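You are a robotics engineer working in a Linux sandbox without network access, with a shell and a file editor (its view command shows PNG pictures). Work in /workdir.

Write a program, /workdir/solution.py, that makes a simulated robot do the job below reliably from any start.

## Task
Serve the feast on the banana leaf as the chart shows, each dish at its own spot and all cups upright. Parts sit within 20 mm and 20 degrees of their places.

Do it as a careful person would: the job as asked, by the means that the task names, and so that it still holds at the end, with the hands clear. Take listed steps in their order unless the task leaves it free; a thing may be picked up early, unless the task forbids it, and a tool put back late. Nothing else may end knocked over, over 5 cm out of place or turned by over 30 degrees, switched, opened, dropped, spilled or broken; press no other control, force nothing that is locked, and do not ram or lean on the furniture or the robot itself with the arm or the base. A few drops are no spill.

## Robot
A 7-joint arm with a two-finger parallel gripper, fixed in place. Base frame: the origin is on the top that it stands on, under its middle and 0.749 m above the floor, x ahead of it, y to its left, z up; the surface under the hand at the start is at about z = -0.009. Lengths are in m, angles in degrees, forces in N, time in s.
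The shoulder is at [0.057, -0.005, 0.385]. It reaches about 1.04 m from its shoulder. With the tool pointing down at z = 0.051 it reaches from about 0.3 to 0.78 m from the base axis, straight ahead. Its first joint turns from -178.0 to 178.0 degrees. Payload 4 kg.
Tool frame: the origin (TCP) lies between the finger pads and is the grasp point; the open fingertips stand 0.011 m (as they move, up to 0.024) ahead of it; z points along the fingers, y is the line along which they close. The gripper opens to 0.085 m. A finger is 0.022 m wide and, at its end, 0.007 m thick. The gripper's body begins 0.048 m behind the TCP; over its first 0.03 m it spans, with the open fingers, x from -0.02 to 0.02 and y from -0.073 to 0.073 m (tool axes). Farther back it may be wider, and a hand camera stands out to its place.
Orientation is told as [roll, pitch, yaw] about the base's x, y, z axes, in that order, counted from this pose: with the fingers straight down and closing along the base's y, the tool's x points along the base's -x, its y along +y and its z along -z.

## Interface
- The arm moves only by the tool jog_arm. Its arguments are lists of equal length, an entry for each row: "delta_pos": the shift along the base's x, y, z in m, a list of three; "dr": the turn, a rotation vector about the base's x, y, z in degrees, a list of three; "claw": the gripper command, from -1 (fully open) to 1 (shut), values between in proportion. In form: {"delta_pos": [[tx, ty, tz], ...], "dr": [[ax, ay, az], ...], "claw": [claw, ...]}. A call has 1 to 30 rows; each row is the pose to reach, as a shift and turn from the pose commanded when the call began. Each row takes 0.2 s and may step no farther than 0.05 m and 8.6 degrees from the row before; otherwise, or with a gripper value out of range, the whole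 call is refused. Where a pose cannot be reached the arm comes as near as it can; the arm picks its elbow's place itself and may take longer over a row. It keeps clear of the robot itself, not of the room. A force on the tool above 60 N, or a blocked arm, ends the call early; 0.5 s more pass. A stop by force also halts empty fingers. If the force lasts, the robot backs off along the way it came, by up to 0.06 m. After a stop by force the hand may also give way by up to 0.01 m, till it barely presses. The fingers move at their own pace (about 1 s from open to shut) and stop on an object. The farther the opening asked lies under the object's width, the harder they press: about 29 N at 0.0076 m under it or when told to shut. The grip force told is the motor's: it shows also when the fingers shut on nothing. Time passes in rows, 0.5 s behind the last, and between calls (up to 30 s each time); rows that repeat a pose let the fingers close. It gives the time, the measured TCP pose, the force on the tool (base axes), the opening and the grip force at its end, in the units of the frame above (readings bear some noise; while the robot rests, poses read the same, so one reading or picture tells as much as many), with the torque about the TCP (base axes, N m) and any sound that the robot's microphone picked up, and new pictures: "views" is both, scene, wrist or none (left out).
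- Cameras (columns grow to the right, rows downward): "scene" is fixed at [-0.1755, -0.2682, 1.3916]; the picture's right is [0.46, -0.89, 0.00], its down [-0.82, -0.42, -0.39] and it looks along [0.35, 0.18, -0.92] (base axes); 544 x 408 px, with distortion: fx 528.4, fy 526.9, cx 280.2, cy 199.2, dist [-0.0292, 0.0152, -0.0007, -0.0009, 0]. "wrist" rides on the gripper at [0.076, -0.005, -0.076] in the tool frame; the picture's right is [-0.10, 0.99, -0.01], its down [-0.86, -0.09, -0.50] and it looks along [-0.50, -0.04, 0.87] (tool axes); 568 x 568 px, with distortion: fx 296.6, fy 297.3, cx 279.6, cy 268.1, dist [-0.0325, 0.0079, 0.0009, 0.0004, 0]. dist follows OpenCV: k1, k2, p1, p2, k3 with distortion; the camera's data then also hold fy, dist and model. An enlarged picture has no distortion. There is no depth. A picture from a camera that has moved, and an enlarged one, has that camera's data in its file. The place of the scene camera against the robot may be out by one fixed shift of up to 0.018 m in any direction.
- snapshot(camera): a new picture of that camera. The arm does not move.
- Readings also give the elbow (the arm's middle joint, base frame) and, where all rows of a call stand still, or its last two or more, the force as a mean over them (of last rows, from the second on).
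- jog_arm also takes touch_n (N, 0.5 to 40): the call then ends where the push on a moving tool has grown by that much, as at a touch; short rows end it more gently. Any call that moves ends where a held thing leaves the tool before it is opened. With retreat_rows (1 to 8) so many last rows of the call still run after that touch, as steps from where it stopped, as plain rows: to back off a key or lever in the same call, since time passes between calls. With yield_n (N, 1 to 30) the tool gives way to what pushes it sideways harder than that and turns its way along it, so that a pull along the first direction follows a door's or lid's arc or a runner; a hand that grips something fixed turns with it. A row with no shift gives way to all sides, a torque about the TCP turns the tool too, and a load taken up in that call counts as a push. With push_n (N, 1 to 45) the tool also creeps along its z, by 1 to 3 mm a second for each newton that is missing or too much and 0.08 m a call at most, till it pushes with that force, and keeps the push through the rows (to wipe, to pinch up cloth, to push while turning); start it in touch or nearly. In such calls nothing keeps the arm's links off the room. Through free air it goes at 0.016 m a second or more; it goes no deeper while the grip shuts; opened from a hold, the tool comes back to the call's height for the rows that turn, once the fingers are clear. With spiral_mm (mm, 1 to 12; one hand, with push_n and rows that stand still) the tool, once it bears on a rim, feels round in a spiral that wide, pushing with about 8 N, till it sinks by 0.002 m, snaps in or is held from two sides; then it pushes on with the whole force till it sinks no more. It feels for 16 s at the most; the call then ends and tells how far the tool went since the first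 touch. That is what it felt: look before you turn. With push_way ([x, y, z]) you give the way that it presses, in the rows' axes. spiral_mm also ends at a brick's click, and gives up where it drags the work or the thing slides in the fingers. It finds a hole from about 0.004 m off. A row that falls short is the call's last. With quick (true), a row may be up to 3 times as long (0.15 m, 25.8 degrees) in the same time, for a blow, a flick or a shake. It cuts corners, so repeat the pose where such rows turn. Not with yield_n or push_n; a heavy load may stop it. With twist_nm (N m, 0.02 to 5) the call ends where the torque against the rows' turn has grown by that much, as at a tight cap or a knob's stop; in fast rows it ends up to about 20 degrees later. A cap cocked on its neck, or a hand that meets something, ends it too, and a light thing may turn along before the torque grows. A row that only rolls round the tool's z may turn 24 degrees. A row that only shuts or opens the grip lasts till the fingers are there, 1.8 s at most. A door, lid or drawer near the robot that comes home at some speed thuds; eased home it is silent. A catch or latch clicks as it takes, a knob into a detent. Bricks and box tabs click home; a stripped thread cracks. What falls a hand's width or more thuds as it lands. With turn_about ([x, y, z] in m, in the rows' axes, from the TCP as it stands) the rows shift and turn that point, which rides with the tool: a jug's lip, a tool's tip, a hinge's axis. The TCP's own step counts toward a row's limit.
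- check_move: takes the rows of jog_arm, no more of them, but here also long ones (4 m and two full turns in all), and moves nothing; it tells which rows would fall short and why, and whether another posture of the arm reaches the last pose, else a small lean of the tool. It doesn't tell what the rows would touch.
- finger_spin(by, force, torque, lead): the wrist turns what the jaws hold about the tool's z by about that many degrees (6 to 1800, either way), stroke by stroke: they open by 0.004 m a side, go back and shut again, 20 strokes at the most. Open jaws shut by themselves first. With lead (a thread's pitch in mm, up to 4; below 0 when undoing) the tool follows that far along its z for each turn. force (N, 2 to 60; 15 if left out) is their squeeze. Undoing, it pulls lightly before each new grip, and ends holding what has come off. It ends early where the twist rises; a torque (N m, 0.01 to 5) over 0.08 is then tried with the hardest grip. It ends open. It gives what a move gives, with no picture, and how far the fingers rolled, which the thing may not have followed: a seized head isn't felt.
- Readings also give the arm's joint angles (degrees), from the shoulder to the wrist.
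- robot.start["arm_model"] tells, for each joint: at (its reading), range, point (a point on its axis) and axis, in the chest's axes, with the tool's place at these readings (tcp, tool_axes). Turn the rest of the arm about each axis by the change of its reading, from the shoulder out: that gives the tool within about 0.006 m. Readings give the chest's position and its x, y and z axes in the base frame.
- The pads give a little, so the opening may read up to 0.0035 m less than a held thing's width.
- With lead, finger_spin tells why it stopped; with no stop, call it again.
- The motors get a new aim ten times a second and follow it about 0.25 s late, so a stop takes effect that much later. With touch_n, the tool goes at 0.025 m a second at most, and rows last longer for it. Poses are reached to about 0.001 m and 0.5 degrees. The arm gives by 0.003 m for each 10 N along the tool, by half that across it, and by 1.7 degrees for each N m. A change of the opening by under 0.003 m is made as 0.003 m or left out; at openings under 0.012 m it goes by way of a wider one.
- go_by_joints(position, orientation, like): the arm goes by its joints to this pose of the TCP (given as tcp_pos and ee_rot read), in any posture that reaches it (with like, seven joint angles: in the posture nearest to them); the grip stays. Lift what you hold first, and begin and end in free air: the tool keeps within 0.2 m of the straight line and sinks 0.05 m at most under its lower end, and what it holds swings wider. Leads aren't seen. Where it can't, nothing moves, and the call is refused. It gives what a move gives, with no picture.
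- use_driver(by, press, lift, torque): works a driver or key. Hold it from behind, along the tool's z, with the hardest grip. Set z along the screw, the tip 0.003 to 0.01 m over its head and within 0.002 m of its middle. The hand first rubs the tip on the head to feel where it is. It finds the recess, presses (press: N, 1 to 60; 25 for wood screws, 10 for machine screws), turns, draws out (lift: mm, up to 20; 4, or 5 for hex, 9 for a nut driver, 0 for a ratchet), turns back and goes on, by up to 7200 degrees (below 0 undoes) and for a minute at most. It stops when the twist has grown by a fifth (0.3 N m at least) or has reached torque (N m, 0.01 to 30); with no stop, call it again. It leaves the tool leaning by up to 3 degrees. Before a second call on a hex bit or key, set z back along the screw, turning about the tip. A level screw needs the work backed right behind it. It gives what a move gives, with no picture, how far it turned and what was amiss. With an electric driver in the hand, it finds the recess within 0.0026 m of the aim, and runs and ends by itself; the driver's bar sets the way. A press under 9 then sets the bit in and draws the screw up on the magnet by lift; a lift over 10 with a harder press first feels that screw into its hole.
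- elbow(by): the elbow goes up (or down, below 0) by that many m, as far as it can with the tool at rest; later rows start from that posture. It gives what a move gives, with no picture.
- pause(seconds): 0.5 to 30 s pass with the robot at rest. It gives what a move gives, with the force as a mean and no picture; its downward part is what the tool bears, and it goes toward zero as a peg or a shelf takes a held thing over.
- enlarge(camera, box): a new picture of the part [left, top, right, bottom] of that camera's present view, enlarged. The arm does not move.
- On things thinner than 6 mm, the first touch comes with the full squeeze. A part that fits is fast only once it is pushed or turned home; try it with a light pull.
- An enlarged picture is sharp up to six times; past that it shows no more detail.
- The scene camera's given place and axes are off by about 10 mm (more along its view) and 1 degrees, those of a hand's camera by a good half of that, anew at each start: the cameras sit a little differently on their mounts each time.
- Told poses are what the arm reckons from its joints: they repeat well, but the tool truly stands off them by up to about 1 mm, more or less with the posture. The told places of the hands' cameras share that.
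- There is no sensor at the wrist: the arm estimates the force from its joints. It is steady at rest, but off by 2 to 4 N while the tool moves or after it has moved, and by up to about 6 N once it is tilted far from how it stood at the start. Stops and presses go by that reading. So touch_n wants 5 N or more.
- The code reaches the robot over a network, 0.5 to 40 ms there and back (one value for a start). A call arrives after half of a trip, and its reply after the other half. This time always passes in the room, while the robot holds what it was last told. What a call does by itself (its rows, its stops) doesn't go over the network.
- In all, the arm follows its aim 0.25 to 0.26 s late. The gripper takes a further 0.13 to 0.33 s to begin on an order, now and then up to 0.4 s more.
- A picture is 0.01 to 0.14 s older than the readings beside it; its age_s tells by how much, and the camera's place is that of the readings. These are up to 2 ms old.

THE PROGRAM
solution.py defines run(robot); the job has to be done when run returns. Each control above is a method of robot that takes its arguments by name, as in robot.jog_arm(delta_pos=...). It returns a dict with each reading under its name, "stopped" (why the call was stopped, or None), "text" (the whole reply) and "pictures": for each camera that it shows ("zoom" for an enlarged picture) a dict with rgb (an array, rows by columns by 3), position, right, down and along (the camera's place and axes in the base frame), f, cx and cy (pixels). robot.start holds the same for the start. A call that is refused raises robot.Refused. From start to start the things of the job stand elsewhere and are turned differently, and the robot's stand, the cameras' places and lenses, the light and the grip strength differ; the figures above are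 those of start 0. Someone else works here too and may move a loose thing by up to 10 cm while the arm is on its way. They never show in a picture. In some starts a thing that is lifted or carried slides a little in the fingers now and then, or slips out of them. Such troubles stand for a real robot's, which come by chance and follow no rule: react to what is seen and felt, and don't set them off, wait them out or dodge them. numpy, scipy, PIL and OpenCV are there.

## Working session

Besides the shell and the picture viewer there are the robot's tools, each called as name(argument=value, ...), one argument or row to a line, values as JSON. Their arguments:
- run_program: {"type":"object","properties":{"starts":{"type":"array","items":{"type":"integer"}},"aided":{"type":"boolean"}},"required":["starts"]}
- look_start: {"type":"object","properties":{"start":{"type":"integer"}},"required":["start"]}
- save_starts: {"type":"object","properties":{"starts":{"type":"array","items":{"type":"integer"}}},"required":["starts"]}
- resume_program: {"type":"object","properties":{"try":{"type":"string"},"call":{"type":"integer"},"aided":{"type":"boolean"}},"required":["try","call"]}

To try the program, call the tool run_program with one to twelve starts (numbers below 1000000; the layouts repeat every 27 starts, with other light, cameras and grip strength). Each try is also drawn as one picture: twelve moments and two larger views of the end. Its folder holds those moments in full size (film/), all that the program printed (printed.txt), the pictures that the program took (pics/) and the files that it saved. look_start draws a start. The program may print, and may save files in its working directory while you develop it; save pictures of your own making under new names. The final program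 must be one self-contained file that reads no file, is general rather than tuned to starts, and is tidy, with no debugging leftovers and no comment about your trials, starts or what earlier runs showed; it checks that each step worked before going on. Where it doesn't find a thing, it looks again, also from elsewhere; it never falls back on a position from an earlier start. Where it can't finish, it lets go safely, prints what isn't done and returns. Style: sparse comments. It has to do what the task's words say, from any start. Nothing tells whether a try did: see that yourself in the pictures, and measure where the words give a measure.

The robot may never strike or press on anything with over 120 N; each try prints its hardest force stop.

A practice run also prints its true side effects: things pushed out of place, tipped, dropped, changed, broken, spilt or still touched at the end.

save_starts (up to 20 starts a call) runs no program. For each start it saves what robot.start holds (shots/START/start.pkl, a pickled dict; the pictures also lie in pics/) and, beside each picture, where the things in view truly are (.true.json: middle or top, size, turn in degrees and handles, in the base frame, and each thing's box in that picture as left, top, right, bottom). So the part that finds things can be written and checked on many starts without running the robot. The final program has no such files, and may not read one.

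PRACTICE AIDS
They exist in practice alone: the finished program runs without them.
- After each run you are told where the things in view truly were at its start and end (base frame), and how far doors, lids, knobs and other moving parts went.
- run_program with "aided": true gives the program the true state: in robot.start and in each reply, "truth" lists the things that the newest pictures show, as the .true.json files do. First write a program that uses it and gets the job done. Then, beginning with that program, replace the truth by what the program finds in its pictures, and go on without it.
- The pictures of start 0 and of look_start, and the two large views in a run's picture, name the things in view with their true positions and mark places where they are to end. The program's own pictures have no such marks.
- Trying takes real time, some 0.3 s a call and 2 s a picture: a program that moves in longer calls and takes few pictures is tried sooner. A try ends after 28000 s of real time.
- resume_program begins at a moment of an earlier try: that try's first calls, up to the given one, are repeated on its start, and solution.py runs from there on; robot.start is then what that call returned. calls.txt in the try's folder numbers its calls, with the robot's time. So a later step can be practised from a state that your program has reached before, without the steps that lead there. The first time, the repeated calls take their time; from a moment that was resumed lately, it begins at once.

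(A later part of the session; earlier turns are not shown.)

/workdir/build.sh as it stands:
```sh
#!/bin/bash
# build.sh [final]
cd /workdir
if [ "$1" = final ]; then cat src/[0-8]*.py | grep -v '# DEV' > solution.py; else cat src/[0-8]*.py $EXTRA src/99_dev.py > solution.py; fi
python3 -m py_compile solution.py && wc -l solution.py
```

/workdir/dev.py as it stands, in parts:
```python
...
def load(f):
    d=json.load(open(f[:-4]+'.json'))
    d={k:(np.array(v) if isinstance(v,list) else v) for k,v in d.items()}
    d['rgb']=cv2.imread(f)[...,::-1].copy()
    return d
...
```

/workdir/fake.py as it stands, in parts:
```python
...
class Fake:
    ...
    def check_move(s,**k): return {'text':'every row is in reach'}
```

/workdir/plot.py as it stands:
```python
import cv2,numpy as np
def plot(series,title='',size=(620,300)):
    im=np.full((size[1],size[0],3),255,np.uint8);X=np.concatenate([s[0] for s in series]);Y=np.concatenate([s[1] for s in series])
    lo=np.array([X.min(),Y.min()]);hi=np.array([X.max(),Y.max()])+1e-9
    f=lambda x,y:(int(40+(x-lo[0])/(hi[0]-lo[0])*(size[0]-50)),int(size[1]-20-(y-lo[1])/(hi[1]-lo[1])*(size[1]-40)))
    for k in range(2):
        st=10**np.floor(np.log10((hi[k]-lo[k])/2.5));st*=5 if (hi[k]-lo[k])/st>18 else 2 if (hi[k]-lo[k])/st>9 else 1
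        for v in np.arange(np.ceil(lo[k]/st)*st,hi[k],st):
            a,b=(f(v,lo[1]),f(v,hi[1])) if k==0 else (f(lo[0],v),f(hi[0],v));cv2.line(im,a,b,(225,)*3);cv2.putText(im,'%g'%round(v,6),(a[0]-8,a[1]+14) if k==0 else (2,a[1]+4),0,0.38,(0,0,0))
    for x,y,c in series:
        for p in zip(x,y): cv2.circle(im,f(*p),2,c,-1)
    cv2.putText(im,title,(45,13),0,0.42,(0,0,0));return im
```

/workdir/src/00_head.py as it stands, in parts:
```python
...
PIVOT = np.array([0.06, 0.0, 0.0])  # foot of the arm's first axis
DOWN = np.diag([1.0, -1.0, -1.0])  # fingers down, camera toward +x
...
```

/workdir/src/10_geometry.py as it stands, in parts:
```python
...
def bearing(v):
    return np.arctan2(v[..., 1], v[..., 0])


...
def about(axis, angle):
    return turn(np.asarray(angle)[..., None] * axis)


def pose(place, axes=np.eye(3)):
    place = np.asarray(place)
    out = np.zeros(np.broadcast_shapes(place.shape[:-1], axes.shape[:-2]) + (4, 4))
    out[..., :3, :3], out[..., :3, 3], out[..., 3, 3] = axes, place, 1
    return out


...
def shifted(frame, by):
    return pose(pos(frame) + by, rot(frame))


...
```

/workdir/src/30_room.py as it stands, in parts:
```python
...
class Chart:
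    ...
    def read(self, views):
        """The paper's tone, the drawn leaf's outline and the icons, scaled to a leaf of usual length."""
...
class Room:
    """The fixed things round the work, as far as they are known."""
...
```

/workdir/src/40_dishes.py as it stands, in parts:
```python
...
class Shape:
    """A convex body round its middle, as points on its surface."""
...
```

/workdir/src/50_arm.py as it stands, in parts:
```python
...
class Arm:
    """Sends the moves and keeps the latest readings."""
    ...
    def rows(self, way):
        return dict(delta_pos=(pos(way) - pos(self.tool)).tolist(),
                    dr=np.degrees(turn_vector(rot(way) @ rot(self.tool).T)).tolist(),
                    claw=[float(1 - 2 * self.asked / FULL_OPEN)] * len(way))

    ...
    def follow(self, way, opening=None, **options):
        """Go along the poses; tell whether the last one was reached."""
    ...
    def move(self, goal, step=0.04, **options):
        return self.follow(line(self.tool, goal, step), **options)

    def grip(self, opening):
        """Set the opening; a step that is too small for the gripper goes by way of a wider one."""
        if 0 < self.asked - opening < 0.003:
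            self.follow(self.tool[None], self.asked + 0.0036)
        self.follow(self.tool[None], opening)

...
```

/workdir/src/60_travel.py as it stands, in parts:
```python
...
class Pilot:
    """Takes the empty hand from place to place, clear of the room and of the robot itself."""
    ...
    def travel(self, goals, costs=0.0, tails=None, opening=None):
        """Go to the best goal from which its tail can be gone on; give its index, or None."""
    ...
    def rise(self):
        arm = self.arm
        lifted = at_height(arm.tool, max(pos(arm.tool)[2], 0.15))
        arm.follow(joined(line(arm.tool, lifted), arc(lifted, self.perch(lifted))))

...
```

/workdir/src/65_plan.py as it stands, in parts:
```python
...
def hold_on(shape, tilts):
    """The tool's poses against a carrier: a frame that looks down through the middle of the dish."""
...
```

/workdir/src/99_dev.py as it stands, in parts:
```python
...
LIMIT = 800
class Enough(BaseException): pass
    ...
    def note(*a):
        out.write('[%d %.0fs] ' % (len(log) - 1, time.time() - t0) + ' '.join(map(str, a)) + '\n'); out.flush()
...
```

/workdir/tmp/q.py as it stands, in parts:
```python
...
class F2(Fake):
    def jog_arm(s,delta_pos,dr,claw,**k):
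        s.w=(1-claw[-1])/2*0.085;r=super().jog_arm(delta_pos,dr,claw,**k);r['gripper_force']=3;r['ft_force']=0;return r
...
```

View /workdir/tmp/t.png

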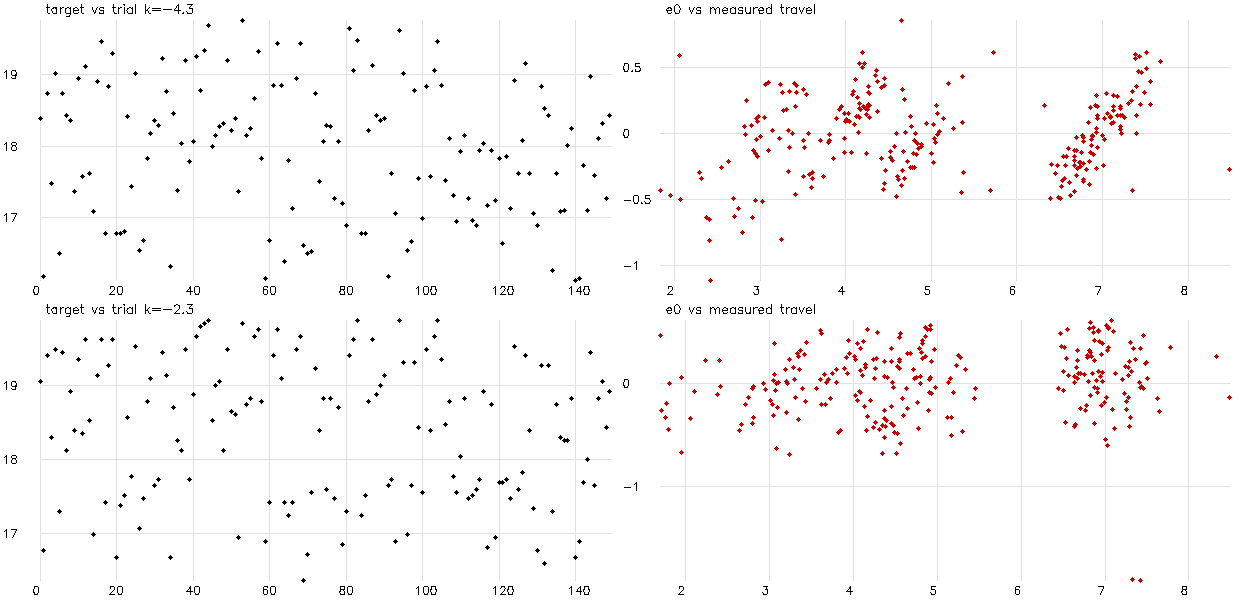

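```bash
cd /workdir; cat > tmp/x3.py <<'E'


def run(robot):
    import pickle, time
    global LIMIT; LIMIT = 10 ** 5
    arm = Arm(robot); room = Room(); room.clearance = lambda p: 1 + 0 * p[..., 0]; pilot = Pilot(arm, room)
    T = {t['name']: t for t in robot.start['truth']}
    pilot.rise()
    t = T['rice fritter']; shape = Shape('ball', t['size']); c = np.array(t['centre']); rng = np.random.default_rng(int(c[0] * 1000))
    tool = pose(c, about(Z, bearing(c - PIVOT)) @ DOWN) @ hold_on(shape, np.zeros(1))[0]
    pilot.travel(shifted(tool, 0.1 * Z)[None], opening=0.085)
    arm.move(tool, 0.01)
    def g(w, rows=((0, 0, 0),), **k):
        return robot.jog_arm(delta_pos=[list(r) for r in rows], dr=[[0, 0, 0]] * len(rows), claw=[1 - 2 * w / 85] * len(rows), **k)
    a = robot.check_move(delta_pos=[[0, 0, 0]], dr=[[0, 0, 0]], claw=[-1]); note(list(a))
    t0 = time.time(); b = robot.snapshot(camera='wrist'); note(list(b), time.time() - t0)
    if 'gripper_width' in a: read = lambda: robot.check_move(delta_pos=[[0, 0, 0]], dr=[[0, 0, 0]], claw=[-1])
    elif 'gripper_width' in b: read = lambda: robot.snapshot(camera='wrist')
    else: read = None
    out = []
    if read is None:
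        for k in range(260):
            ask = shape.width * 1000 - rng.choice([3, 5]); w0 = rng.uniform(50, 85)
            r = g(w0, [(0, 0, 0.001)] * 3); r = g(ask, [(0, 0, -0.001)]); q = robot.pause(seconds=0.5); p = robot.pause(seconds=1)
            out.append((ask, w0, [(x['t'], x['gripper_width'] * 1000, x['gripper_force']) for x in (r, q, p)]))
            if k % 10 == 9: arm.reading = p; arm.grip(0.06); arm.move(tool)
    else:
        for k in range(14):
            ask = shape.width * 1000 - rng.uniform(2, 6)
            r = g(ask, [(0, 0, 0.001)]); S = [r]
            for _ in range(36): time.sleep(0.015); S.append(read())
            S.append(robot.pause(seconds=1.5))
            out.append((ask, [(x['t'], x['gripper_width'] * 1000, x['gripper_force']) for x in S]))
            g(85, [(0, 0, -0.001)] * 5)
    pickle.dump(out, open('x.pkl', 'wb'))
E
EXTRA=tmp/x3.py ./build.sh
```

```text
1792 solution.py
```

run_program(
  starts=[219],
  aided=true,
)

```text
start 219: the program ran to its end; ended at 1361 s after 1099 calls; force stops 0; side effects: sadya fritter broken; the hand isn't clear of sadya fritter; picture: runs/022_start219/film.png
truly, at the start (base frame, m): thoran cup middle [0.306, 0.252, 0.023], turned 100.0 degrees; curd relish cup middle [0.182, -0.232, 0.023], turned 128.0 degrees; beetroot relish cup middle [0.385, 0.182, 0.023], turned -103.0 degrees; avial cup middle [0.456, -0.488, 0.023], turned 154.0 degrees; fried bean cup middle [0.542, -0.312, 0.023], turned 17.0 degrees; pumpkin curry cup middle [0.384, 0.259, 0.023], turned 102.0 degrees; ginger pickle cup middle [0.202, 0.234, 0.02], turned -171.0 degrees; mango pickle cup middle [0.33, -0.246, 0.022], turned 52.0 degrees; lime pickle cup middle [0.29, 0.343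, 0.02], turned 85.0 degrees; jaggery payasam tumbler middle [0.438, 0.046, 0.038], turned -137.0 degrees; milk payasam tumbler middle [0.332, -0.502, 0.036], turned -153.0 degrees; red rice mound middle [0.446, 0.331, 0.027], turned -47.0 degrees; red rice mound middle [0.3, 0.183, 0.027], turned -173.0 degrees; small pappadam middle [0.315, -0.4, 0.017], turned 35.0 degrees; rice fritter middle [0.418, -0.389, 0.022], turned 123.0 degrees; jaggery banana chunk middle [0.443, 0.244, 0.017], turned -153.0 degrees
truly, at the end (base frame, m): thoran cup middle [0.306, 0.252, 0.023], turned 100.0 degrees; curd relish cup middle [0.182, -0.232, 0.023], turned 128.0 degrees; beetroot relish cup middle [0.385, 0.182, 0.023], turned -103.0 degrees; avial cup middle [0.456, -0.488, 0.023], turned 154.0 degrees; fried bean cup middle [0.542, -0.312, 0.023], turned 17.0 degrees; pumpkin curry cup middle [0.384, 0.259, 0.023], turned 102.0 degrees; ginger pickle cup middle [0.202, 0.234, 0.02], turned -171.0 degrees; mango pickle cup middle [0.33, -0.246, 0.022], turned 52.0 degrees; lime pickle cup middle [0.29, 0.343, 0.02], turned 85.0 degrees; jaggery payasam tumbler middle [0.438, 0.046, 0.038], turned -137.0 degrees; milk payasam tumbler middle [0.332, -0.502, 0.036], turned -153.0 degrees; red rice mound middle [0.446, 0.331, 0.027], turned -47.0 degrees; red rice mound middle [0.3, 0.183, 0.027], turned -173.0 degrees; small pappadam middle [0.315, -0.4, 0.017], turned 35.0 degrees; rice fritter middle [0.417, -0.388, 0.022], turned 118.0 degrees; jaggery banana chunk middle [0.443, 0.244, 0.017], turned -153.0 degrees
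```

```bash
cd /workdir; head -3 runs/022_start219/dev.txt | cut -c1-200; cat > tmp/e3.py <<'E'
import pickle,numpy as np,glob,sys,cv2
sys.path.insert(0,'/workdir');from plot import plot
O=pickle.load(open('/workdir/runs/022_start219/x.pkl','rb'))
r=np.array([(a,w0,*R[0][1:],*R[1][1:],*R[2][1:]) for a,w0,R in O]);n=np.arange(len(r));I=[]
for a in np.unique(r[:,0]):
    m=r[:,0]==a;c=lambda v:np.clip(v,-5,6)
    I.append(np.hstack([plot([(r[m,1],c(r[m,2]-a),(0,0,200)),(r[m,1]-45,c(r[m,4]-a),(200,0,0))],'ask %.0f: w-ask vs start width'%a,(480,280)),plot([(r[m,1],c(r[m,3]),(0,0,200)),(r[m,1]-45,c(r[m,5]),(200,0,0))],'force',(400,280)),plot([(n[m],r[m,6]-a,(0,0,0)),(n[m],c(r[m,7]),(0,150,0))],'rest err, force vs trial',(480,280))]))
cv2.imwrite('/workdir/tmp/t.png',np.vstack(I))
E
python3 tmp/e3.py
```

```text
[1 1s] travel 0.91 True [-0.83  0.53  0.13  0.   -0.   -0.  ]
[6 10s] ['stopped', 'text', 'every row is in reach', 'truth', 'pictures']
[7 10s] ['stopped', 'text', 'taken', 'truth', 'pictures'] 0.603926420211792
```

View /workdir/tmp/t.png

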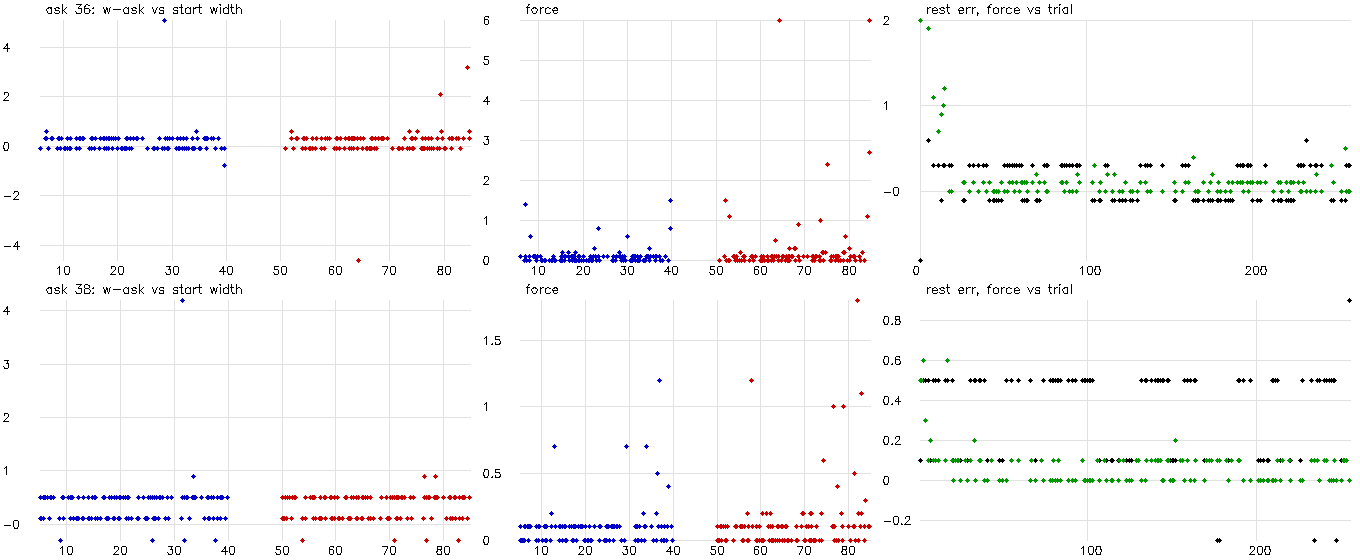

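```bash
cd /workdir; cat > tmp/x4.py <<'E'


def run(robot):
    import pickle, time
    global LIMIT; LIMIT = 10 ** 5
    arm = Arm(robot); room = Room(); room.clearance = lambda p: 1 + 0 * p[..., 0]; pilot = Pilot(arm, room)
    T = {t['name']: t for t in robot.start['truth']}
    pilot.rise()
    ban = 'small banana' in T
    t = T['small banana' if ban else 'rice fritter']; shape = Shape('spindle' if ban else 'ball', (0.075, 0.0255, 0.0253) if ban else t['size']); c = np.array(t['centre']); rng = np.random.default_rng(int(robot.start['pictures']['wrist']['f'] * 1000))
    yaw = bearing(c - PIVOT)
    if ban: y = np.radians(t['yaw']); yaw = y + np.round((yaw - y) / np.pi) * np.pi
    note(t)
    tool = pose(c, about(Z, yaw) @ DOWN) @ hold_on(shape, np.zeros(1))[0]
    pilot.travel(shifted(tool, 0.1 * Z)[None], opening=shape.width + 0.014)
    arm.move(tool, 0.01); up = shifted(tool, 0.026 * Z)
    rd = lambda: (arm.reading['t'], arm.opening * 1000, arm.squeeze, bool(arm.reading['stopped']), arm.reading['ft_force'][2])
    def pause(): arm.reading = robot.pause(seconds=0.5); return rd()
    out = []; cw = shape.width * 1000 - 1; s, span = (4, 4.5) if ban else (0.5, 6)
    for k in range(230):
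        d = rng.uniform(0.2, span * min(1, 0.4 + k / 40)); ask = cw - d; gap = rng.choice([3.3, 5, 10]); wedge = not ban and d < 4 and rng.random() < 0.3
        wide = max(ask + gap, cw + 1.2)
        arm.grip(wide / 1000); arm.move(up); arm.grip(ask / 1000); air = rd()
        if wedge:
            a = rd(); arm.move(tool, 0.005, touch_n=8)
        else:
            arm.grip(wide / 1000); arm.move(tool, 0.013); a = rd(); arm.grip(ask / 1000)
        R = [rd(), pause(), pause()]
        if any(r[3] for r in R) or np.ptp([r[2] for r in R]) > 2: R += [pause(), pause(), pause()]
        out.append((ask, d, wedge, air, a, R))
        w, f = R[-1][1], (R[-1][2] + R[-2][2]) / 2
        cw = min(cw + 0.1, 0.7 * cw + 0.3 * (w + f / s)) if f > 0.3 else min(cw, w + 0.3)
        if k % 10 == 9: pickle.dump(out, open('x.pkl', 'wb'))
        if cw < 17: break
    pickle.dump(out, open('x.pkl', 'wb'))
E
EXTRA=tmp/x4.py ./build.sh
```

```text
1792 solution.py
```

run_program(
  starts=[216,218,219],
  aided=true,
)

```text
start 216: the program ran to its end; ended at 872 s after 824 calls; force stops 0; side effects: sadya fritter broken; sadya fritter is still touched; picture: runs/023_start216/film.png
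truly, at the start (base frame, m): thoran cup middle [0.362, -0.402, 0.018], turned -25.0 degrees; curd relish cup middle [0.334, 0.279, 0.018], turned 165.0 degrees; beetroot relish cup middle [0.418, 0.195, 0.018], turned 64.0 degrees; avial cup middle [0.307, 0.215, 0.018], turned 159.0 degrees; fried bean cup middle [0.262, -0.225, 0.02], turned 45.0 degrees; pumpkin curry cup middle [0.561, -0.325, 0.018], turned 74.0 degrees; ginger pickle cup middle [0.446, -0.408, 0.015], turned 33.0 degrees; mango pickle cup middle [0.335, -0.301, 0.015], turned -33.0 degrees; lime pickle cup middle [0.194, 0.327, 0.015], turned 23.0 degrees; jaggery payasam tumbler middle [0.482, 0.395, 0.031], turned -11.0 degrees; milk payasam tumbler middle [0.473, -0.502, 0.031], turned -56.0 degrees; red rice mound middle [0.359, 0.076, 0.023], turned 17.0 degrees; red rice mound middle [0.459, 0.268, 0.021], turned 72.0 degrees; small pappadam middle [0.237, -0.491, 0.012], turned 124.0 degrees; rice fritter middle [0.455, 0.081, 0.019], turned 75.0 degrees; jaggery banana chunk middle [0.357, 0.137, 0.014], turned -22.0 degrees
truly, at the end (base frame, m): thoran cup middle [0.362, -0.402, 0.018], turned -25.0 degrees; curd relish cup middle [0.334, 0.279, 0.018], turned 165.0 degrees; beetroot relish cup middle [0.418, 0.195, 0.018], turned 64.0 degrees; avial cup middle [0.307, 0.215, 0.018], turned 159.0 degrees; fried bean cup middle [0.262, -0.225, 0.02], turned 45.0 degrees; pumpkin curry cup middle [0.561, -0.325, 0.018], turned 74.0 degrees; ginger pickle cup middle [0.446, -0.408, 0.015], turned 33.0 degrees; mango pickle cup middle [0.335, -0.301, 0.015], turned -33.0 degrees; lime pickle cup middle [0.194, 0.327, 0.015], turned 23.0 degrees; jaggery payasam tumbler middle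 [0.482, 0.395, 0.031], turned -11.0 degrees; milk payasam tumbler middle [0.473, -0.502, 0.031], turned -56.0 degrees; red rice mound middle [0.36, 0.076, 0.023], turned 17.0 degrees; red rice mound middle [0.459, 0.268, 0.021], turned 72.0 degrees; small pappadam middle [0.238, -0.491, 0.012], turned 124.0 degrees; rice fritter middle [0.455, 0.058, 0.014], turned 72.0 degrees; jaggery banana chunk middle [0.358, 0.137, 0.014], turned -22.0 degrees

start 218: the program ran to its end; ended at 1948 s after 1864 calls; force stops 0; side effects: sadya banana broken; sadya banana is still touched; picture: runs/023_start218/film.png
truly, at the start (base frame, m): thoran cup middle [0.521, -0.171, 0.017], turned 115.0 degrees; curd relish cup middle [0.303, 0.339, 0.019], turned -13.0 degrees; beetroot relish cup middle [0.522, 0.1, 0.019], turned -87.0 degrees; avial cup middle [0.054, 0.313, 0.017], turned -25.0 degrees; pumpkin curry cup middle [0.7, 0.038, 0.017], turned 59.0 degrees; ginger pickle cup middle [-0.056, 0.324, 0.015], turned 18.0 degrees; mango pickle cup middle [0.585, -0.072, 0.015], turned 110.0 degrees; lime pickle cup middle [-0.005, 0.36, 0.015], turned 61.0 degrees; jaggery payasam tumbler middle [0.182, 0.406, 0.03], turned 5.0 degrees; milk payasam tumbler middle [0.423, 0.065, 0.031], turned 156.0 degrees; red rice mound middle [0.169, 0.472, 0.021], turned 43.0 degrees; red rice mound middle [0.326, 0.209, 0.023], turned -132.0 degrees; small pappadam middle [0.141, 0.343, 0.012], turned -18.0 degrees; rice fritter middle [0.433, -0.033, 0.017], turned -165.0 degrees; jaggery banana chunk middle [0.112, 0.429, 0.012], turned -171.0 degrees; small banana middle [0.536, 0.001, 0.016], turned -142.0 degrees
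truly, at the end (base frame, m): thoran cup middle [0.521, -0.171, 0.017], turned 115.0 degrees; curd relish cup middle [0.303, 0.339, 0.019], turned -13.0 degrees; beetroot relish cup middle [0.522, 0.1, 0.019], turned -87.0 degrees; avial cup middle [0.054, 0.313, 0.017], turned -25.0 degrees; pumpkin curry cup middle [0.7, 0.038, 0.017], turned 59.0 degrees; ginger pickle cup middle [-0.057, 0.324, 0.015], turned 18.0 degrees; mango pickle cup middle [0.585, -0.072, 0.015], turned 110.0 degrees; lime pickle cup middle [-0.005, 0.36, 0.015], turned 61.0 degrees; jaggery payasam tumbler middle [0.182, 0.406, 0.03], turned 5.0 degrees; milk payasam tumbler middle [0.423, 0.065, 0.031], turned 156.0 degrees; red rice mound middle [0.169, 0.472, 0.021], turned 43.0 degrees; red rice mound middle [0.326, 0.209, 0.023], turned -132.0 degrees; small pappadam middle [0.141, 0.343, 0.012], turned -18.0 degrees; rice fritter middle [0.434, -0.034, 0.017], turned -163.0 degrees; jaggery banana chunk middle [0.112, 0.429, 0.012], turned -171.0 degrees; jaggery banana chunk middle [0.557, -0.245, 0.001], turned 57.0 degrees

start 219: the program ran to its end; ended at 1080 s after 1032 calls; force stops 0; side effects: sadya fritter broken; the hand isn't clear of sadya fritter; picture: runs/023_start219/film.png
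truly, at the start (base frame, m): thoran cup middle [0.306, 0.252, 0.023], turned 100.0 degrees; curd relish cup middle [0.182, -0.232, 0.023], turned 128.0 degrees; beetroot relish cup middle [0.385, 0.182, 0.023], turned -103.0 degrees; avial cup middle [0.456, -0.488, 0.023], turned 154.0 degrees; fried bean cup middle [0.542, -0.312, 0.023], turned 17.0 degrees; pumpkin curry cup middle [0.384, 0.259, 0.023], turned 102.0 degrees; ginger pickle cup middle [0.202, 0.234, 0.02], turned -171.0 degrees; mango pickle cup middle [0.33, -0.246, 0.022], turned 52.0 degrees; lime pickle cup middle [0.29, 0.343, 0.02], turned 85.0 degrees; jaggery payasam tumbler middle [0.438, 0.046, 0.038], turned -137.0 degrees; milk payasam tumbler middle [0.332, -0.502, 0.036], turned -153.0 degrees; red rice mound middle [0.446, 0.331, 0.027], turned -47.0 degrees; red rice mound middle [0.3, 0.183, 0.027], turned -173.0 degrees; small pappadam middle [0.315, -0.4, 0.017], turned 35.0 degrees; rice fritter middle [0.418, -0.389, 0.022], turned 123.0 degrees; jaggery banana chunk middle [0.443, 0.244, 0.017], turned -153.0 degrees
truly, at the end (base frame, m): thoran cup middle [0.306, 0.252, 0.023], turned 100.0 degrees; curd relish cup middle [0.182, -0.232, 0.023], turned 128.0 degrees; beetroot relish cup middle [0.385, 0.182, 0.023], turned -103.0 degrees; avial cup middle [0.456, -0.488, 0.023], turned 154.0 degrees; fried bean cup middle [0.542, -0.312, 0.023], turned 17.0 degrees; pumpkin curry cup middle [0.384, 0.259, 0.023], turned 102.0 degrees; ginger pickle cup middle [0.202, 0.234, 0.02], turned -171.0 degrees; mango pickle cup middle [0.33, -0.246, 0.022], turned 52.0 degrees; lime pickle cup middle [0.29, 0.343, 0.02], turned 85.0 degrees; jaggery payasam tumbler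 middle [0.438, 0.046, 0.038], turned -137.0 degrees; milk payasam tumbler middle [0.332, -0.502, 0.036], turned -153.0 degrees; red rice mound middle [0.446, 0.331, 0.027], turned -47.0 degrees; red rice mound middle [0.3, 0.183, 0.027], turned -173.0 degrees; small pappadam middle [0.315, -0.4, 0.017], turned 35.0 degrees; rice fritter middle [0.441, -0.353, 0.017], turned 135.0 degrees; jaggery banana chunk middle [0.443, 0.244, 0.017], turned -153.0 degrees
```

```bash
cd /workdir && cat > tmp/e4.py <<'E'
import pickle,numpy as np,glob,sys
for run in sorted(glob.glob('/workdir/runs/023_*')):
    O=pickle.load(open(run+'/x.pkl','rb'));print(run[-3:],len(O));S=[];rows=[]
    for k,(ask,d,wedge,air,a,R) in enumerate(O):
        sp=len(R)>3 or R[0][0]-a[0]>1.65 and not wedge or R[-1][1]<air[1]-0.6
        rows.append((R[-1][1]-ask,R[-1][2],sp,d))
        if sp: S.append('\n**%d%s ask%.1f d%.1f e0 %.1f dt%.1f %s\n'%(k,'W'*wedge,ask,d,air[1]-ask,R[0][0]-a[0],' '.join('%.1f/%.1f'%(r[1]-ask,r[2]) for r in R)))
        elif k<(0 if '218' in run else 36): S.append('%s%.1f:%.1f>%.1f/%.1f'%('W'*wedge,ask,air[1]-ask,R[-1][1]-ask,R[-1][2]))
    print(' '.join(S)[:2600].replace('\n \n','\n'))
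    r=np.array(rows);K=np.round(r[:,0]*4)/4;print({float(k):'%d/%d f%.1f'%(r[K==k,2].sum(),(K==k).sum(),r[K==k,1].mean()) for k in np.unique(K)})
E
python3 tmp/e4.py
```

```text
216 96
36.7:-0.2>0.1/1.8 37.4:0.3>0.6/1.3 37.7:-0.0>0.3/1.0 38.1:-0.4>-0.1/0.6 
**4W ask38.0 d1.2 e0 0.0 dt1.7 0.0/0.9 0.0/1.1 0.0/0.2 0.0/0.2 0.0/0.2 0.0/0.5
 38.6:0.3>0.5/1.0 36.9:-0.1>0.8/0.5 38.7:0.4>0.4/0.0 
**8 ask35.9 d3.3 e0 0.1 dt1.1 -1.1/18.5 0.1/0.1 0.1/0.8 0.1/0.1 0.1/0.2 0.1/0.4
 38.0:-0.0>-0.0/0.0 36.8:0.0>0.0/0.0 33.8:0.1>0.7/0.9 36.4:-0.4>0.1/0.3 34.6:-0.1>0.2/1.6 
**14W ask33.2 d3.7 e0 -0.1 dt1.7 0.7/2.0 0.4/1.0 0.4/0.3 0.4/0.3 0.4/0.3 0.4/0.4
 35.6:0.1>0.1/0.1 
**16W ask35.4 d0.6 e0 0.3 dt1.9 0.3/0.4 0.3/0.1 0.3/0.3 0.3/0.2 0.3/0.6 0.3/0.3
 33.0:-0.2>0.1/1.6 34.1:-0.2>0.4/1.2 32.1:-0.2>0.7/2.4 31.2:0.1>1.3/2.1 34.5:0.3>0.3/0.5 
**22W ask33.1 d3.0 e0 -0.3 dt1.6 -0.0/0.7 -0.0/0.8 -0.0/0.4 -0.3/0.2 -0.3/0.9 -0.3/1.0
 33.1:-0.3>0.5/1.5 34.4:-0.5>0.1/0.8 33.1:-0.0>0.5/0.9 
**26W ask34.4 d1.5 e0 0.1 dt1.7 0.4/0.7 0.4/1.4 0.4/0.8 0.4/1.0 0.4/1.2 0.4/1.7
 30.9:-0.2>0.7/2.4 34.1:-0.2>0.4/0.4 31.1:0.2>0.5/1.9 30.3:0.1>1.0/2.6 W35.4:0.6>0.6/0.1 31.9:-0.0>0.6/1.0 
**33W ask34.1 d1.7 e0 -0.2 dt1.8 0.4/1.3 0.4/1.6 0.4/0.8 0.4/0.6 0.4/0.4 0.4/1.1
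 31.2:0.1>0.7/2.4 
**35 ask34.3 d1.6 e0 0.5 dt1.9 0.2/0.1 0.2/0.1 0.2/0.0 0.2/0.1 0.2/0.1 0.2/0.0
**36 ask29.9 d4.9 e0 0.5 dt1.1 -1.2/5.9 -1.2/3.9 -1.2/3.5 -1.2/3.7 -1.2/3.4 -1.2/3.5
**45 ask30.6 d4.1 e0 0.1 dt1.1 -1.3/6.4 -1.3/4.1 -1.3/3.3 -1.3/3.3 -1.3/3.5 -1.3/3.8
**46 ask32.5 d2.2 e0 0.3 dt0.9 -1.2/2.4 -1.2/2.5 -1.2/1.8
**47 ask29.2 d5.6 e0 0.4 dt1.1 -2.5/24.7 -0.5/0.0 0.1/0.5 0.1/0.2 0.1/0.2 0.1/0.0
**49W ask29.0 d0.7 e0 0.3 dt1.8 0.3/0.3 0.3/0.6 0.3/0.4 0.3/0.3 0.3/0.4 0.3/0.2
**51 ask24.0 d5.8 e0 0.4 dt2.7 -3.1/0.0 0.4/0.1 0.4/0.5
**52W ask21.5 d3.2 e0 0.0 dt1.4 0.0/1.4 0.0/0.3 0.0/0.4 0.0/0.6 0.0/0.4 0.0/1.0
**53 ask21.4 d2.8 e0 0.1 dt0.9 0.9/2.6 9.9/1.1 -4.6/27.9 0.1/0.1 0.1/0.3 0.1/0.6
**54W ask19.9 d3.7 e0 0.4 dt1.7 1.0/1.0 0.4/0.9 1.0/0.9 1.0/0.9 1.0/1.2 0.4/1.1
**61 ask19.6 d2.2 e0 0.1 dt1.7 -0.5/0.1 0.4/1.3 0.4/0.7
**64W ask20.3 d1.8 e0 -0.3 dt1.8 -0.3/0.6 -0.3/0.2 -0.3/0.8 -0.3/0.6 -0.3/0.8 -0.3/0.8
**65 ask16.8 d5.1 e0 0.3 dt2.4 2.9/9.3 0.9/3.3 0.9/2.9 0.9/3.1 0.9/3.1 0.9/2.8
**67 ask18.7 d2.8 e0 0.4 dt1.6 0.4/0.1 0.4/0.7 0.4/0.3 0.4/0.0 0.4/0.2 0.4/0.2
**69 ask15.4 d4.1 e0 1.1 dt2.1 1.1/12.4 0.5/4.4 0.5/4.1 0.5/3.9 0.5/4.6 0.5/3.8
**71W ask18.8 d0.9 e0 -0.0 dt1.9 0.3/0.7 0.3/0.3 0.3/0.2 0.3/0.3 0.3/0.2 0.3/0.3
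**76W ask17.5 d2.1 e0 -0.4 dt1.4 -0.4/1.1 -0.4/0.8 -0.4/1.2 -0.4/0.7 -0.4/0.7 -0.4/0.6
**79 ask16.2 d3.3 e0 0.6 dt0.9 0.3/14.8 2.1/0.0 0.3/3.3 0.3/3.2 0.3/3.4 0.3/3.8
**80W ask18.1 d1.4 e0 -0.1 dt1.5 0.2/1.2 0.2/1.2 0.2/0.8 0.2/1.4 0.2/1.1 -0.1/1.3
**82 as
{-1.25: '3/3 f3.0', -0.5: '1/2 f0.3', -0.25: '3/3 f0.8', 0.0: '6/15 f0.7', 0.25: '6/27 f0.9', 0.5: '9/24 f1.2', 0.75: '2/13 f2.5', 1.0: '1/4 f3.0', 1.25: '0/4 f4.4', 1.75: '0/1 f5.2'}
218 230

**4 ask23.6 d1.3 e0 0.4 dt2.0 8.3/0.0 0.4/0.0 0.4/0.1 0.4/0.0 0.4/0.0 0.4/0.1
**12 ask21.7 d1.5 e0 0.4 dt2.0 8.7/0.0 0.4/1.1 0.4/0.8 0.4/0.3 0.4/0.9 0.4/0.4
**20 ask20.6 d1.8 e0 -0.7 dt1.2 -0.2/27.0 0.5/0.3 0.5/0.9 0.5/0.6 0.5/0.5 0.5/0.4
**47 ask19.6 d2.0 e0 -0.4 dt2.0 0.8/10.9 1.2/3.9 1.2/4.3 1.2/4.3 1.2/4.0 1.2/3.0
**97 ask19.8 d1.8 e0 0.6 dt2.2 9.5/0.1 1.0/2.3 1.0/2.2 1.0/2.7 1.0/2.2 1.0/2.4
**100 ask19.9 d1.5 e0 0.5 dt1.2 -0.7/24.5 0.9/0.9 0.9/1.0 0.9/0.7 0.9/0.6 0.9/1.0
**169 ask19.2 d2.2 e0 0.4 dt2.1 1.2/2.4 1.2/2.5 1.2/3.0
**177 ask19.7 d1.5 e0 0.2 dt1.1 -0.1/14.3 8.4/1.0 0.7/2.3 0.7/2.3 0.7/2.5 0.7/2.3
**210 ask19.0 d2.2 e0 0.2 dt2.0 1.4/2.8 1.4/3.0 1.4/2.5

{-0.25: '0/2 f0.6', -0.0: '0/7 f0.8', 0.25: '1/20 f0.6', 0.5: '2/31 f1.1', 0.75: '1/30 f1.7', 1.0: '2/15 f1.9', 1.25: '2/23 f3.1', 1.5: '1/15 f3.7', 1.75: '0/21 f3.9', 2.0: '0/18 f4.7', 2.25: '0/10 f5.3', 2.5: '0/18 f5.9', 2.75: '0/6 f7.4', 3.0: '0/12 f7.5', 3.25: '0/2 f6.5'}
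219 121

**0 ask37.7 d2.3 e0 0.8 dt1.2 -1.1/1.4 -1.1/1.3 -1.1/1.1
 37.5:0.2>0.6/0.5 38.8:0.1>0.1/0.7 38.1:-0.0>-0.0/0.3 38.0:0.1>0.5/0.6 39.0:0.2>0.2/1.0 37.5:-0.1>0.2/1.2 
**7W ask36.7 d2.9 e0 -0.4 dt1.7 -0.4/0.7 -0.4/0.8 -0.4/0.6 -0.4/1.0 -0.4/0.9 -0.4/0.6
**8W ask38.2 d0.8 e0 0.3 dt1.8 0.7/0.6 0.7/0.4 0.7/0.6 0.7/0.8 0.7/0.5 0.7/0.9
**9W ask35.7 d3.5 e0 -0.2 dt1.6 -0.2/0.6 -0.2/0.4 -0.2/0.7 0.2/0.8 0.2/0.2 0.2/0.1
**10 ask35.4 d0.8 e0 0.1 dt2.0 3.5/0.0 0.5/1.7 0.5/1.1 0.5/1.7 0.5/1.7 0.5/2.0
 35.6:-0.1>0.3/1.3 
**12 ask34.5 d1.9 e0 0.3 dt1.1 -0.1/9.9 0.3/0.0 0.7/0.9 0.7/0.6 0.7/0.6 0.7/0.1
 32.0:-0.2>0.6/1.3 
**14W ask33.4 d2.5 e0 -0.1 dt1.7 0.3/1.1 0.3/1.1 0.3/1.2 0.3/1.5 0.3/0.5 0.3/0.9
 32.3:0.3>0.6/0.8 30.4:0.3>1.0/2.2 34.3:-0.3>0.1/0.4 35.1:0.1>0.1/0.0 30.5:0.2>0.6/1.1 32.2:-0.4>0.4/0.8 31.4:-0.3>0.0/1.5 
**22W ask31.2 d3.4 e0 0.2 dt1.6 0.2/0.0 0.2/0.3 0.2/0.4 0.2/0.1 0.2/0.3 0.2/0.6
**23W ask30.3 d3.5 e0 0.4 dt1.6 0.8/1.3 0.4/1.2 0.4/0.6 0.4/0.2 0.4/0.5 0.4/0.8
 31.3:0.1>0.1/1.6 31.2:0.2>0.2/1.5 
**26W ask32.7 d0.9 e0 -0.1 dt1.6 0.2/1.1 -0.1/0.1 -0.1/0.5 -0.1/0.3 -0.1/0.6 -0.1/0.3
**27W ask30.5 d3.0 e0 -0.2 dt1.6 0.2/1.7 -0.2/0.4 -0.2/0.4 -0.2/0.7 -0.2/0.4 -0.2/0.8
**28 ask30.6 d2.4 e0 -0.3 dt1.8 0.1/6.7 0.1/0.0 0.5/1.1 0.5/0.9 0.5/0.8 0.5/1.3
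 31.4:-0.3>-0.3/0.3 W31.6:-0.5>-0.2/0.6 W31.3:-0.2>0.1/0.3 28.9:-0.4>0.0/0.9 28.7:0.2>0.5/1.0 31.3:-0.6>-0.2/0.5 30.7:0.4>0.4/0.1 
**43 ask25.8 d5.5 e0 0.5 dt2.1 0.5/0.1 0.1/0.7 0.1/0.1
**57 ask22.7 d2.4 e0 0.6 dt1.6 -2.3/3.8 -0.1/7.4 0.6/0.9 0.2/0.6 0.2/1.0 0.2/0.5
**59W ask23.3 d1.1 e0 -0.4 dt1.8 -0.0/0.7 -0.0/0.1 -0.0/0.7 -0.0/0.3 -0.0/0.5 -0.0/1.0
**61W ask22.2 d2.2 e0 -0.4 dt1.6 0.4/1.0 0.4/1.0 0.4/1.4 0.4/1.2 0.4/1.1 0.4/0.5
**63 ask22.2 d2.1 e0 0.4 dt1.2 -4.1/20.7 0.4/0.0 0.4/0.6 0.4/0.0 0.4/0.6 0.4/0.1
**64 ask20.1 d3.9 e0 0.3 dt2.4 7.7/1.5 0.3/0.8 0.3/1.2 0.3/0.9 0.3/1.0 0.3/0.9
**65W ask21.0 d2.4 e0 0.1 dt1.6 0.5/1.3 0.5/1.3 0.5/1.0 0.5/1.0 0.5/1.2 0.5/0.5
**66W ask20.7 d2.7 e0 0.0 dt1.6 0.0/1.2 0.0/1.1 0.0/1.4 0.0/0.7 0.0/1.2 0.0/1.1
**69W ask20.6 d2.4 e0 -0.2 dt1.6 0.1/1.9 -0.2/0.9 -0.2/0.7 -0.2/1.0 -0.2/1.0 -0.2/0.8
**75W ask19.5 d3.7 e0 -0.3 dt1.5 0.1/1.2 0.1/0.5 0.1/0.1 0.1/1.4 0.1/0.6 0.1/0.9
**77W ask19.4 d3.3 e0 -0.2 dt1.4 0.2/1.5 -0.2/0.9 -0.2/0.5 -0.2/0.5 -0.2/0.8 -0.2/0.6
**81 ask20.7 d1.6 e0 0.4 dt1.2 -1.5/21.2 0.0/0.4 0.0/0.9 0.0/0.9 0.0/1.1 0.0/0.8
**82 ask19.1 d3.3 e0 0.5 dt0.9 0.5/13.1 0.5/0.1 0.5/0.0 0.5/0.7 0.5/0.2 0.5/0.1
**83 ask16.9 d3.0 e0 0.9 dt0.9 1.2/2.5 -1.7/28.6 2.0/4.3 9.4/0.1 -1.4/24.5 8.3/1.1
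**87 ask18.3 d1.8 e0 0.2 dt1.1 -0.5/16.0 0.
{-1.0: '1/1 f1.1', -0.25: '4/9 f0.5', 0.0: '7/21 f0.6', 0.25: '9/31 f0.8', 0.5: '9/28 f0.9', 0.75: '2/12 f1.8', 1.0: '1/7 f2.8', 1.25: '0/6 f3.9', 1.5: '1/4 f4.1', 1.75: '1/1 f4.5', 8.25: '1/1 f1.1'}
```

```bash
cd /workdir; python3 - <<'E'
s=open('/workdir/tmp/x4.py').read()
a=s.index('    for k in range(230)');b=s.index('        if k % 10 == 9')
s=s[:a]+'''    for k in range(150):
        arm.grip((cw + 5.5) / 1000)
        if k % 5 == 0: arm.move(tool)
        arm.grip((cw + rng.uniform(-0.3, 1.2)) / 1000)
        for step in range(1 if ban else 2):
            a = rd(); by = rng.uniform(1.2, 2.5); ask = a[1] - by
            arm.follow(arm.tool[None], ask / 1000)
            R = [rd(), pause(), pause()]
            if any(r[3] for r in R) or np.ptp([r[2] for r in R]) > 3: R += [pause(), pause(), pause()]
            out.append((ask, by, step, cw, a, R))
            if len(R) > 3: break
        w, f = R[-1][1], (R[-1][2] + R[-2][2]) / 2
        cw = min(cw + 0.1, 0.7 * cw + 0.3 * (w + f / s)) if f > 0.3 else min(cw, w + 0.3)
'''+s[b:]
open('/workdir/tmp/x5.py','w').write(s)
E
EXTRA=tmp/x5.py ./build.sh
```

```text
1792 solution.py
```

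run_program(
  starts=[218,219],
  aided=true,
)

```text
start 218: the program ran to its end; ended at 846 s after 810 calls; force stops 0; side effects: sadya banana broken; sadya banana is still touched; picture: runs/024_start218/film.png
truly, at the start (base frame, m): thoran cup middle [0.521, -0.171, 0.017], turned 115.0 degrees; curd relish cup middle [0.303, 0.339, 0.019], turned -13.0 degrees; beetroot relish cup middle [0.522, 0.1, 0.019], turned -87.0 degrees; avial cup middle [0.054, 0.313, 0.017], turned -25.0 degrees; pumpkin curry cup middle [0.7, 0.038, 0.017], turned 59.0 degrees; ginger pickle cup middle [-0.056, 0.324, 0.015], turned 18.0 degrees; mango pickle cup middle [0.585, -0.072, 0.015], turned 110.0 degrees; lime pickle cup middle [-0.005, 0.36, 0.015], turned 61.0 degrees; jaggery payasam tumbler middle [0.182, 0.406, 0.03], turned 5.0 degrees; milk payasam tumbler middle [0.423, 0.065, 0.031], turned 156.0 degrees; red rice mound middle [0.169, 0.472, 0.021], turned 43.0 degrees; red rice mound middle [0.326, 0.209, 0.023], turned -132.0 degrees; small pappadam middle [0.141, 0.343, 0.012], turned -18.0 degrees; rice fritter middle [0.433, -0.033, 0.017], turned -165.0 degrees; jaggery banana chunk middle [0.112, 0.429, 0.012], turned -171.0 degrees; small banana middle [0.536, 0.001, 0.016], turned -142.0 degrees
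truly, at the end (base frame, m): thoran cup middle [0.521, -0.171, 0.017], turned 115.0 degrees; curd relish cup middle [0.303, 0.339, 0.019], turned -13.0 degrees; beetroot relish cup middle [0.522, 0.1, 0.019], turned -87.0 degrees; avial cup middle [0.054, 0.313, 0.017], turned -25.0 degrees; pumpkin curry cup middle [0.7, 0.038, 0.017], turned 59.0 degrees; ginger pickle cup middle [-0.056, 0.324, 0.015], turned 18.0 degrees; mango pickle cup middle [0.585, -0.072, 0.015], turned 110.0 degrees; lime pickle cup middle [-0.005, 0.36, 0.015], turned 61.0 degrees; jaggery payasam tumbler middle [0.182, 0.406, 0.03], turned 5.0 degrees; milk payasam tumbler middle [0.423, 0.065, 0.031], turned 156.0 degrees; red rice mound middle [0.169, 0.472, 0.021], turned 43.0 degrees; red rice mound middle [0.326, 0.209, 0.023], turned -132.0 degrees; small pappadam middle [0.141, 0.343, 0.012], turned -18.0 degrees; rice fritter middle [0.434, -0.034, 0.017], turned -164.0 degrees; jaggery banana chunk middle [0.112, 0.429, 0.012], turned -171.0 degrees; jaggery banana chunk middle [0.557, -0.245, 0.001], turned 57.0 degrees

start 219: the program ran to its end; ended at 1440 s after 1364 calls; force stops 0; side effects: sadya fritter broken; sadya fritter is still touched; picture: runs/024_start219/film.png
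truly, at the start (base frame, m): thoran cup middle [0.302, 0.264, 0.023], turned 100.0 degrees; curd relish cup middle [0.182, -0.232, 0.023], turned 128.0 degrees; beetroot relish cup middle [0.473, 0.302, 0.023], turned -107.0 degrees; avial cup middle [0.432, -0.514, 0.023], turned 134.0 degrees; fried bean cup middle [0.514, -0.331, 0.023], turned 6.0 degrees; pumpkin curry cup middle [0.368, 0.255, 0.023], turned 112.0 degrees; ginger pickle cup middle [0.224, 0.221, 0.02], turned -148.0 degrees; mango pickle cup middle [0.33, -0.246, 0.022], turned 52.0 degrees; lime pickle cup middle [0.29, 0.343, 0.02], turned 85.0 degrees; jaggery payasam tumbler middle [0.438, 0.046, 0.038], turned -137.0 degrees; milk payasam tumbler middle [0.332, -0.502, 0.036], turned -153.0 degrees; red rice mound middle [0.37, 0.182, 0.026], turned -40.0 degrees; red rice mound middle [0.295, 0.192, 0.026], turned -173.0 degrees; small pappadam middle [0.311, -0.412, 0.017], turned 35.0 degrees; rice fritter middle [0.403, -0.369, 0.022], turned 102.0 degrees; jaggery banana chunk middle [0.443, 0.244, 0.017], turned -153.0 degrees
truly, at the end (base frame, m): thoran cup middle [0.302, 0.264, 0.023], turned 100.0 degrees; curd relish cup middle [0.182, -0.232, 0.023], turned 128.0 degrees; beetroot relish cup middle [0.473, 0.302, 0.023], turned -107.0 degrees; avial cup middle [0.432, -0.514, 0.023], turned 134.0 degrees; fried bean cup middle [0.514, -0.331, 0.023], turned 6.0 degrees; pumpkin curry cup middle [0.368, 0.255, 0.023], turned 112.0 degrees; ginger pickle cup middle [0.224, 0.221, 0.02], turned -148.0 degrees; mango pickle cup middle [0.33, -0.246, 0.022], turned 52.0 degrees; lime pickle cup middle [0.29, 0.343, 0.02], turned 85.0 degrees; jaggery payasam tumbler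 middle [0.438, 0.046, 0.038], turned -137.0 degrees; milk payasam tumbler middle [0.332, -0.502, 0.036], turned -153.0 degrees; red rice mound middle [0.37, 0.182, 0.026], turned -40.0 degrees; red rice mound middle [0.295, 0.192, 0.026], turned -173.0 degrees; small pappadam middle [0.311, -0.412, 0.017], turned 35.0 degrees; rice fritter middle [0.404, -0.371, 0.022], turned 99.0 degrees; jaggery banana chunk middle [0.443, 0.244, 0.017], turned -153.0 degrees
```

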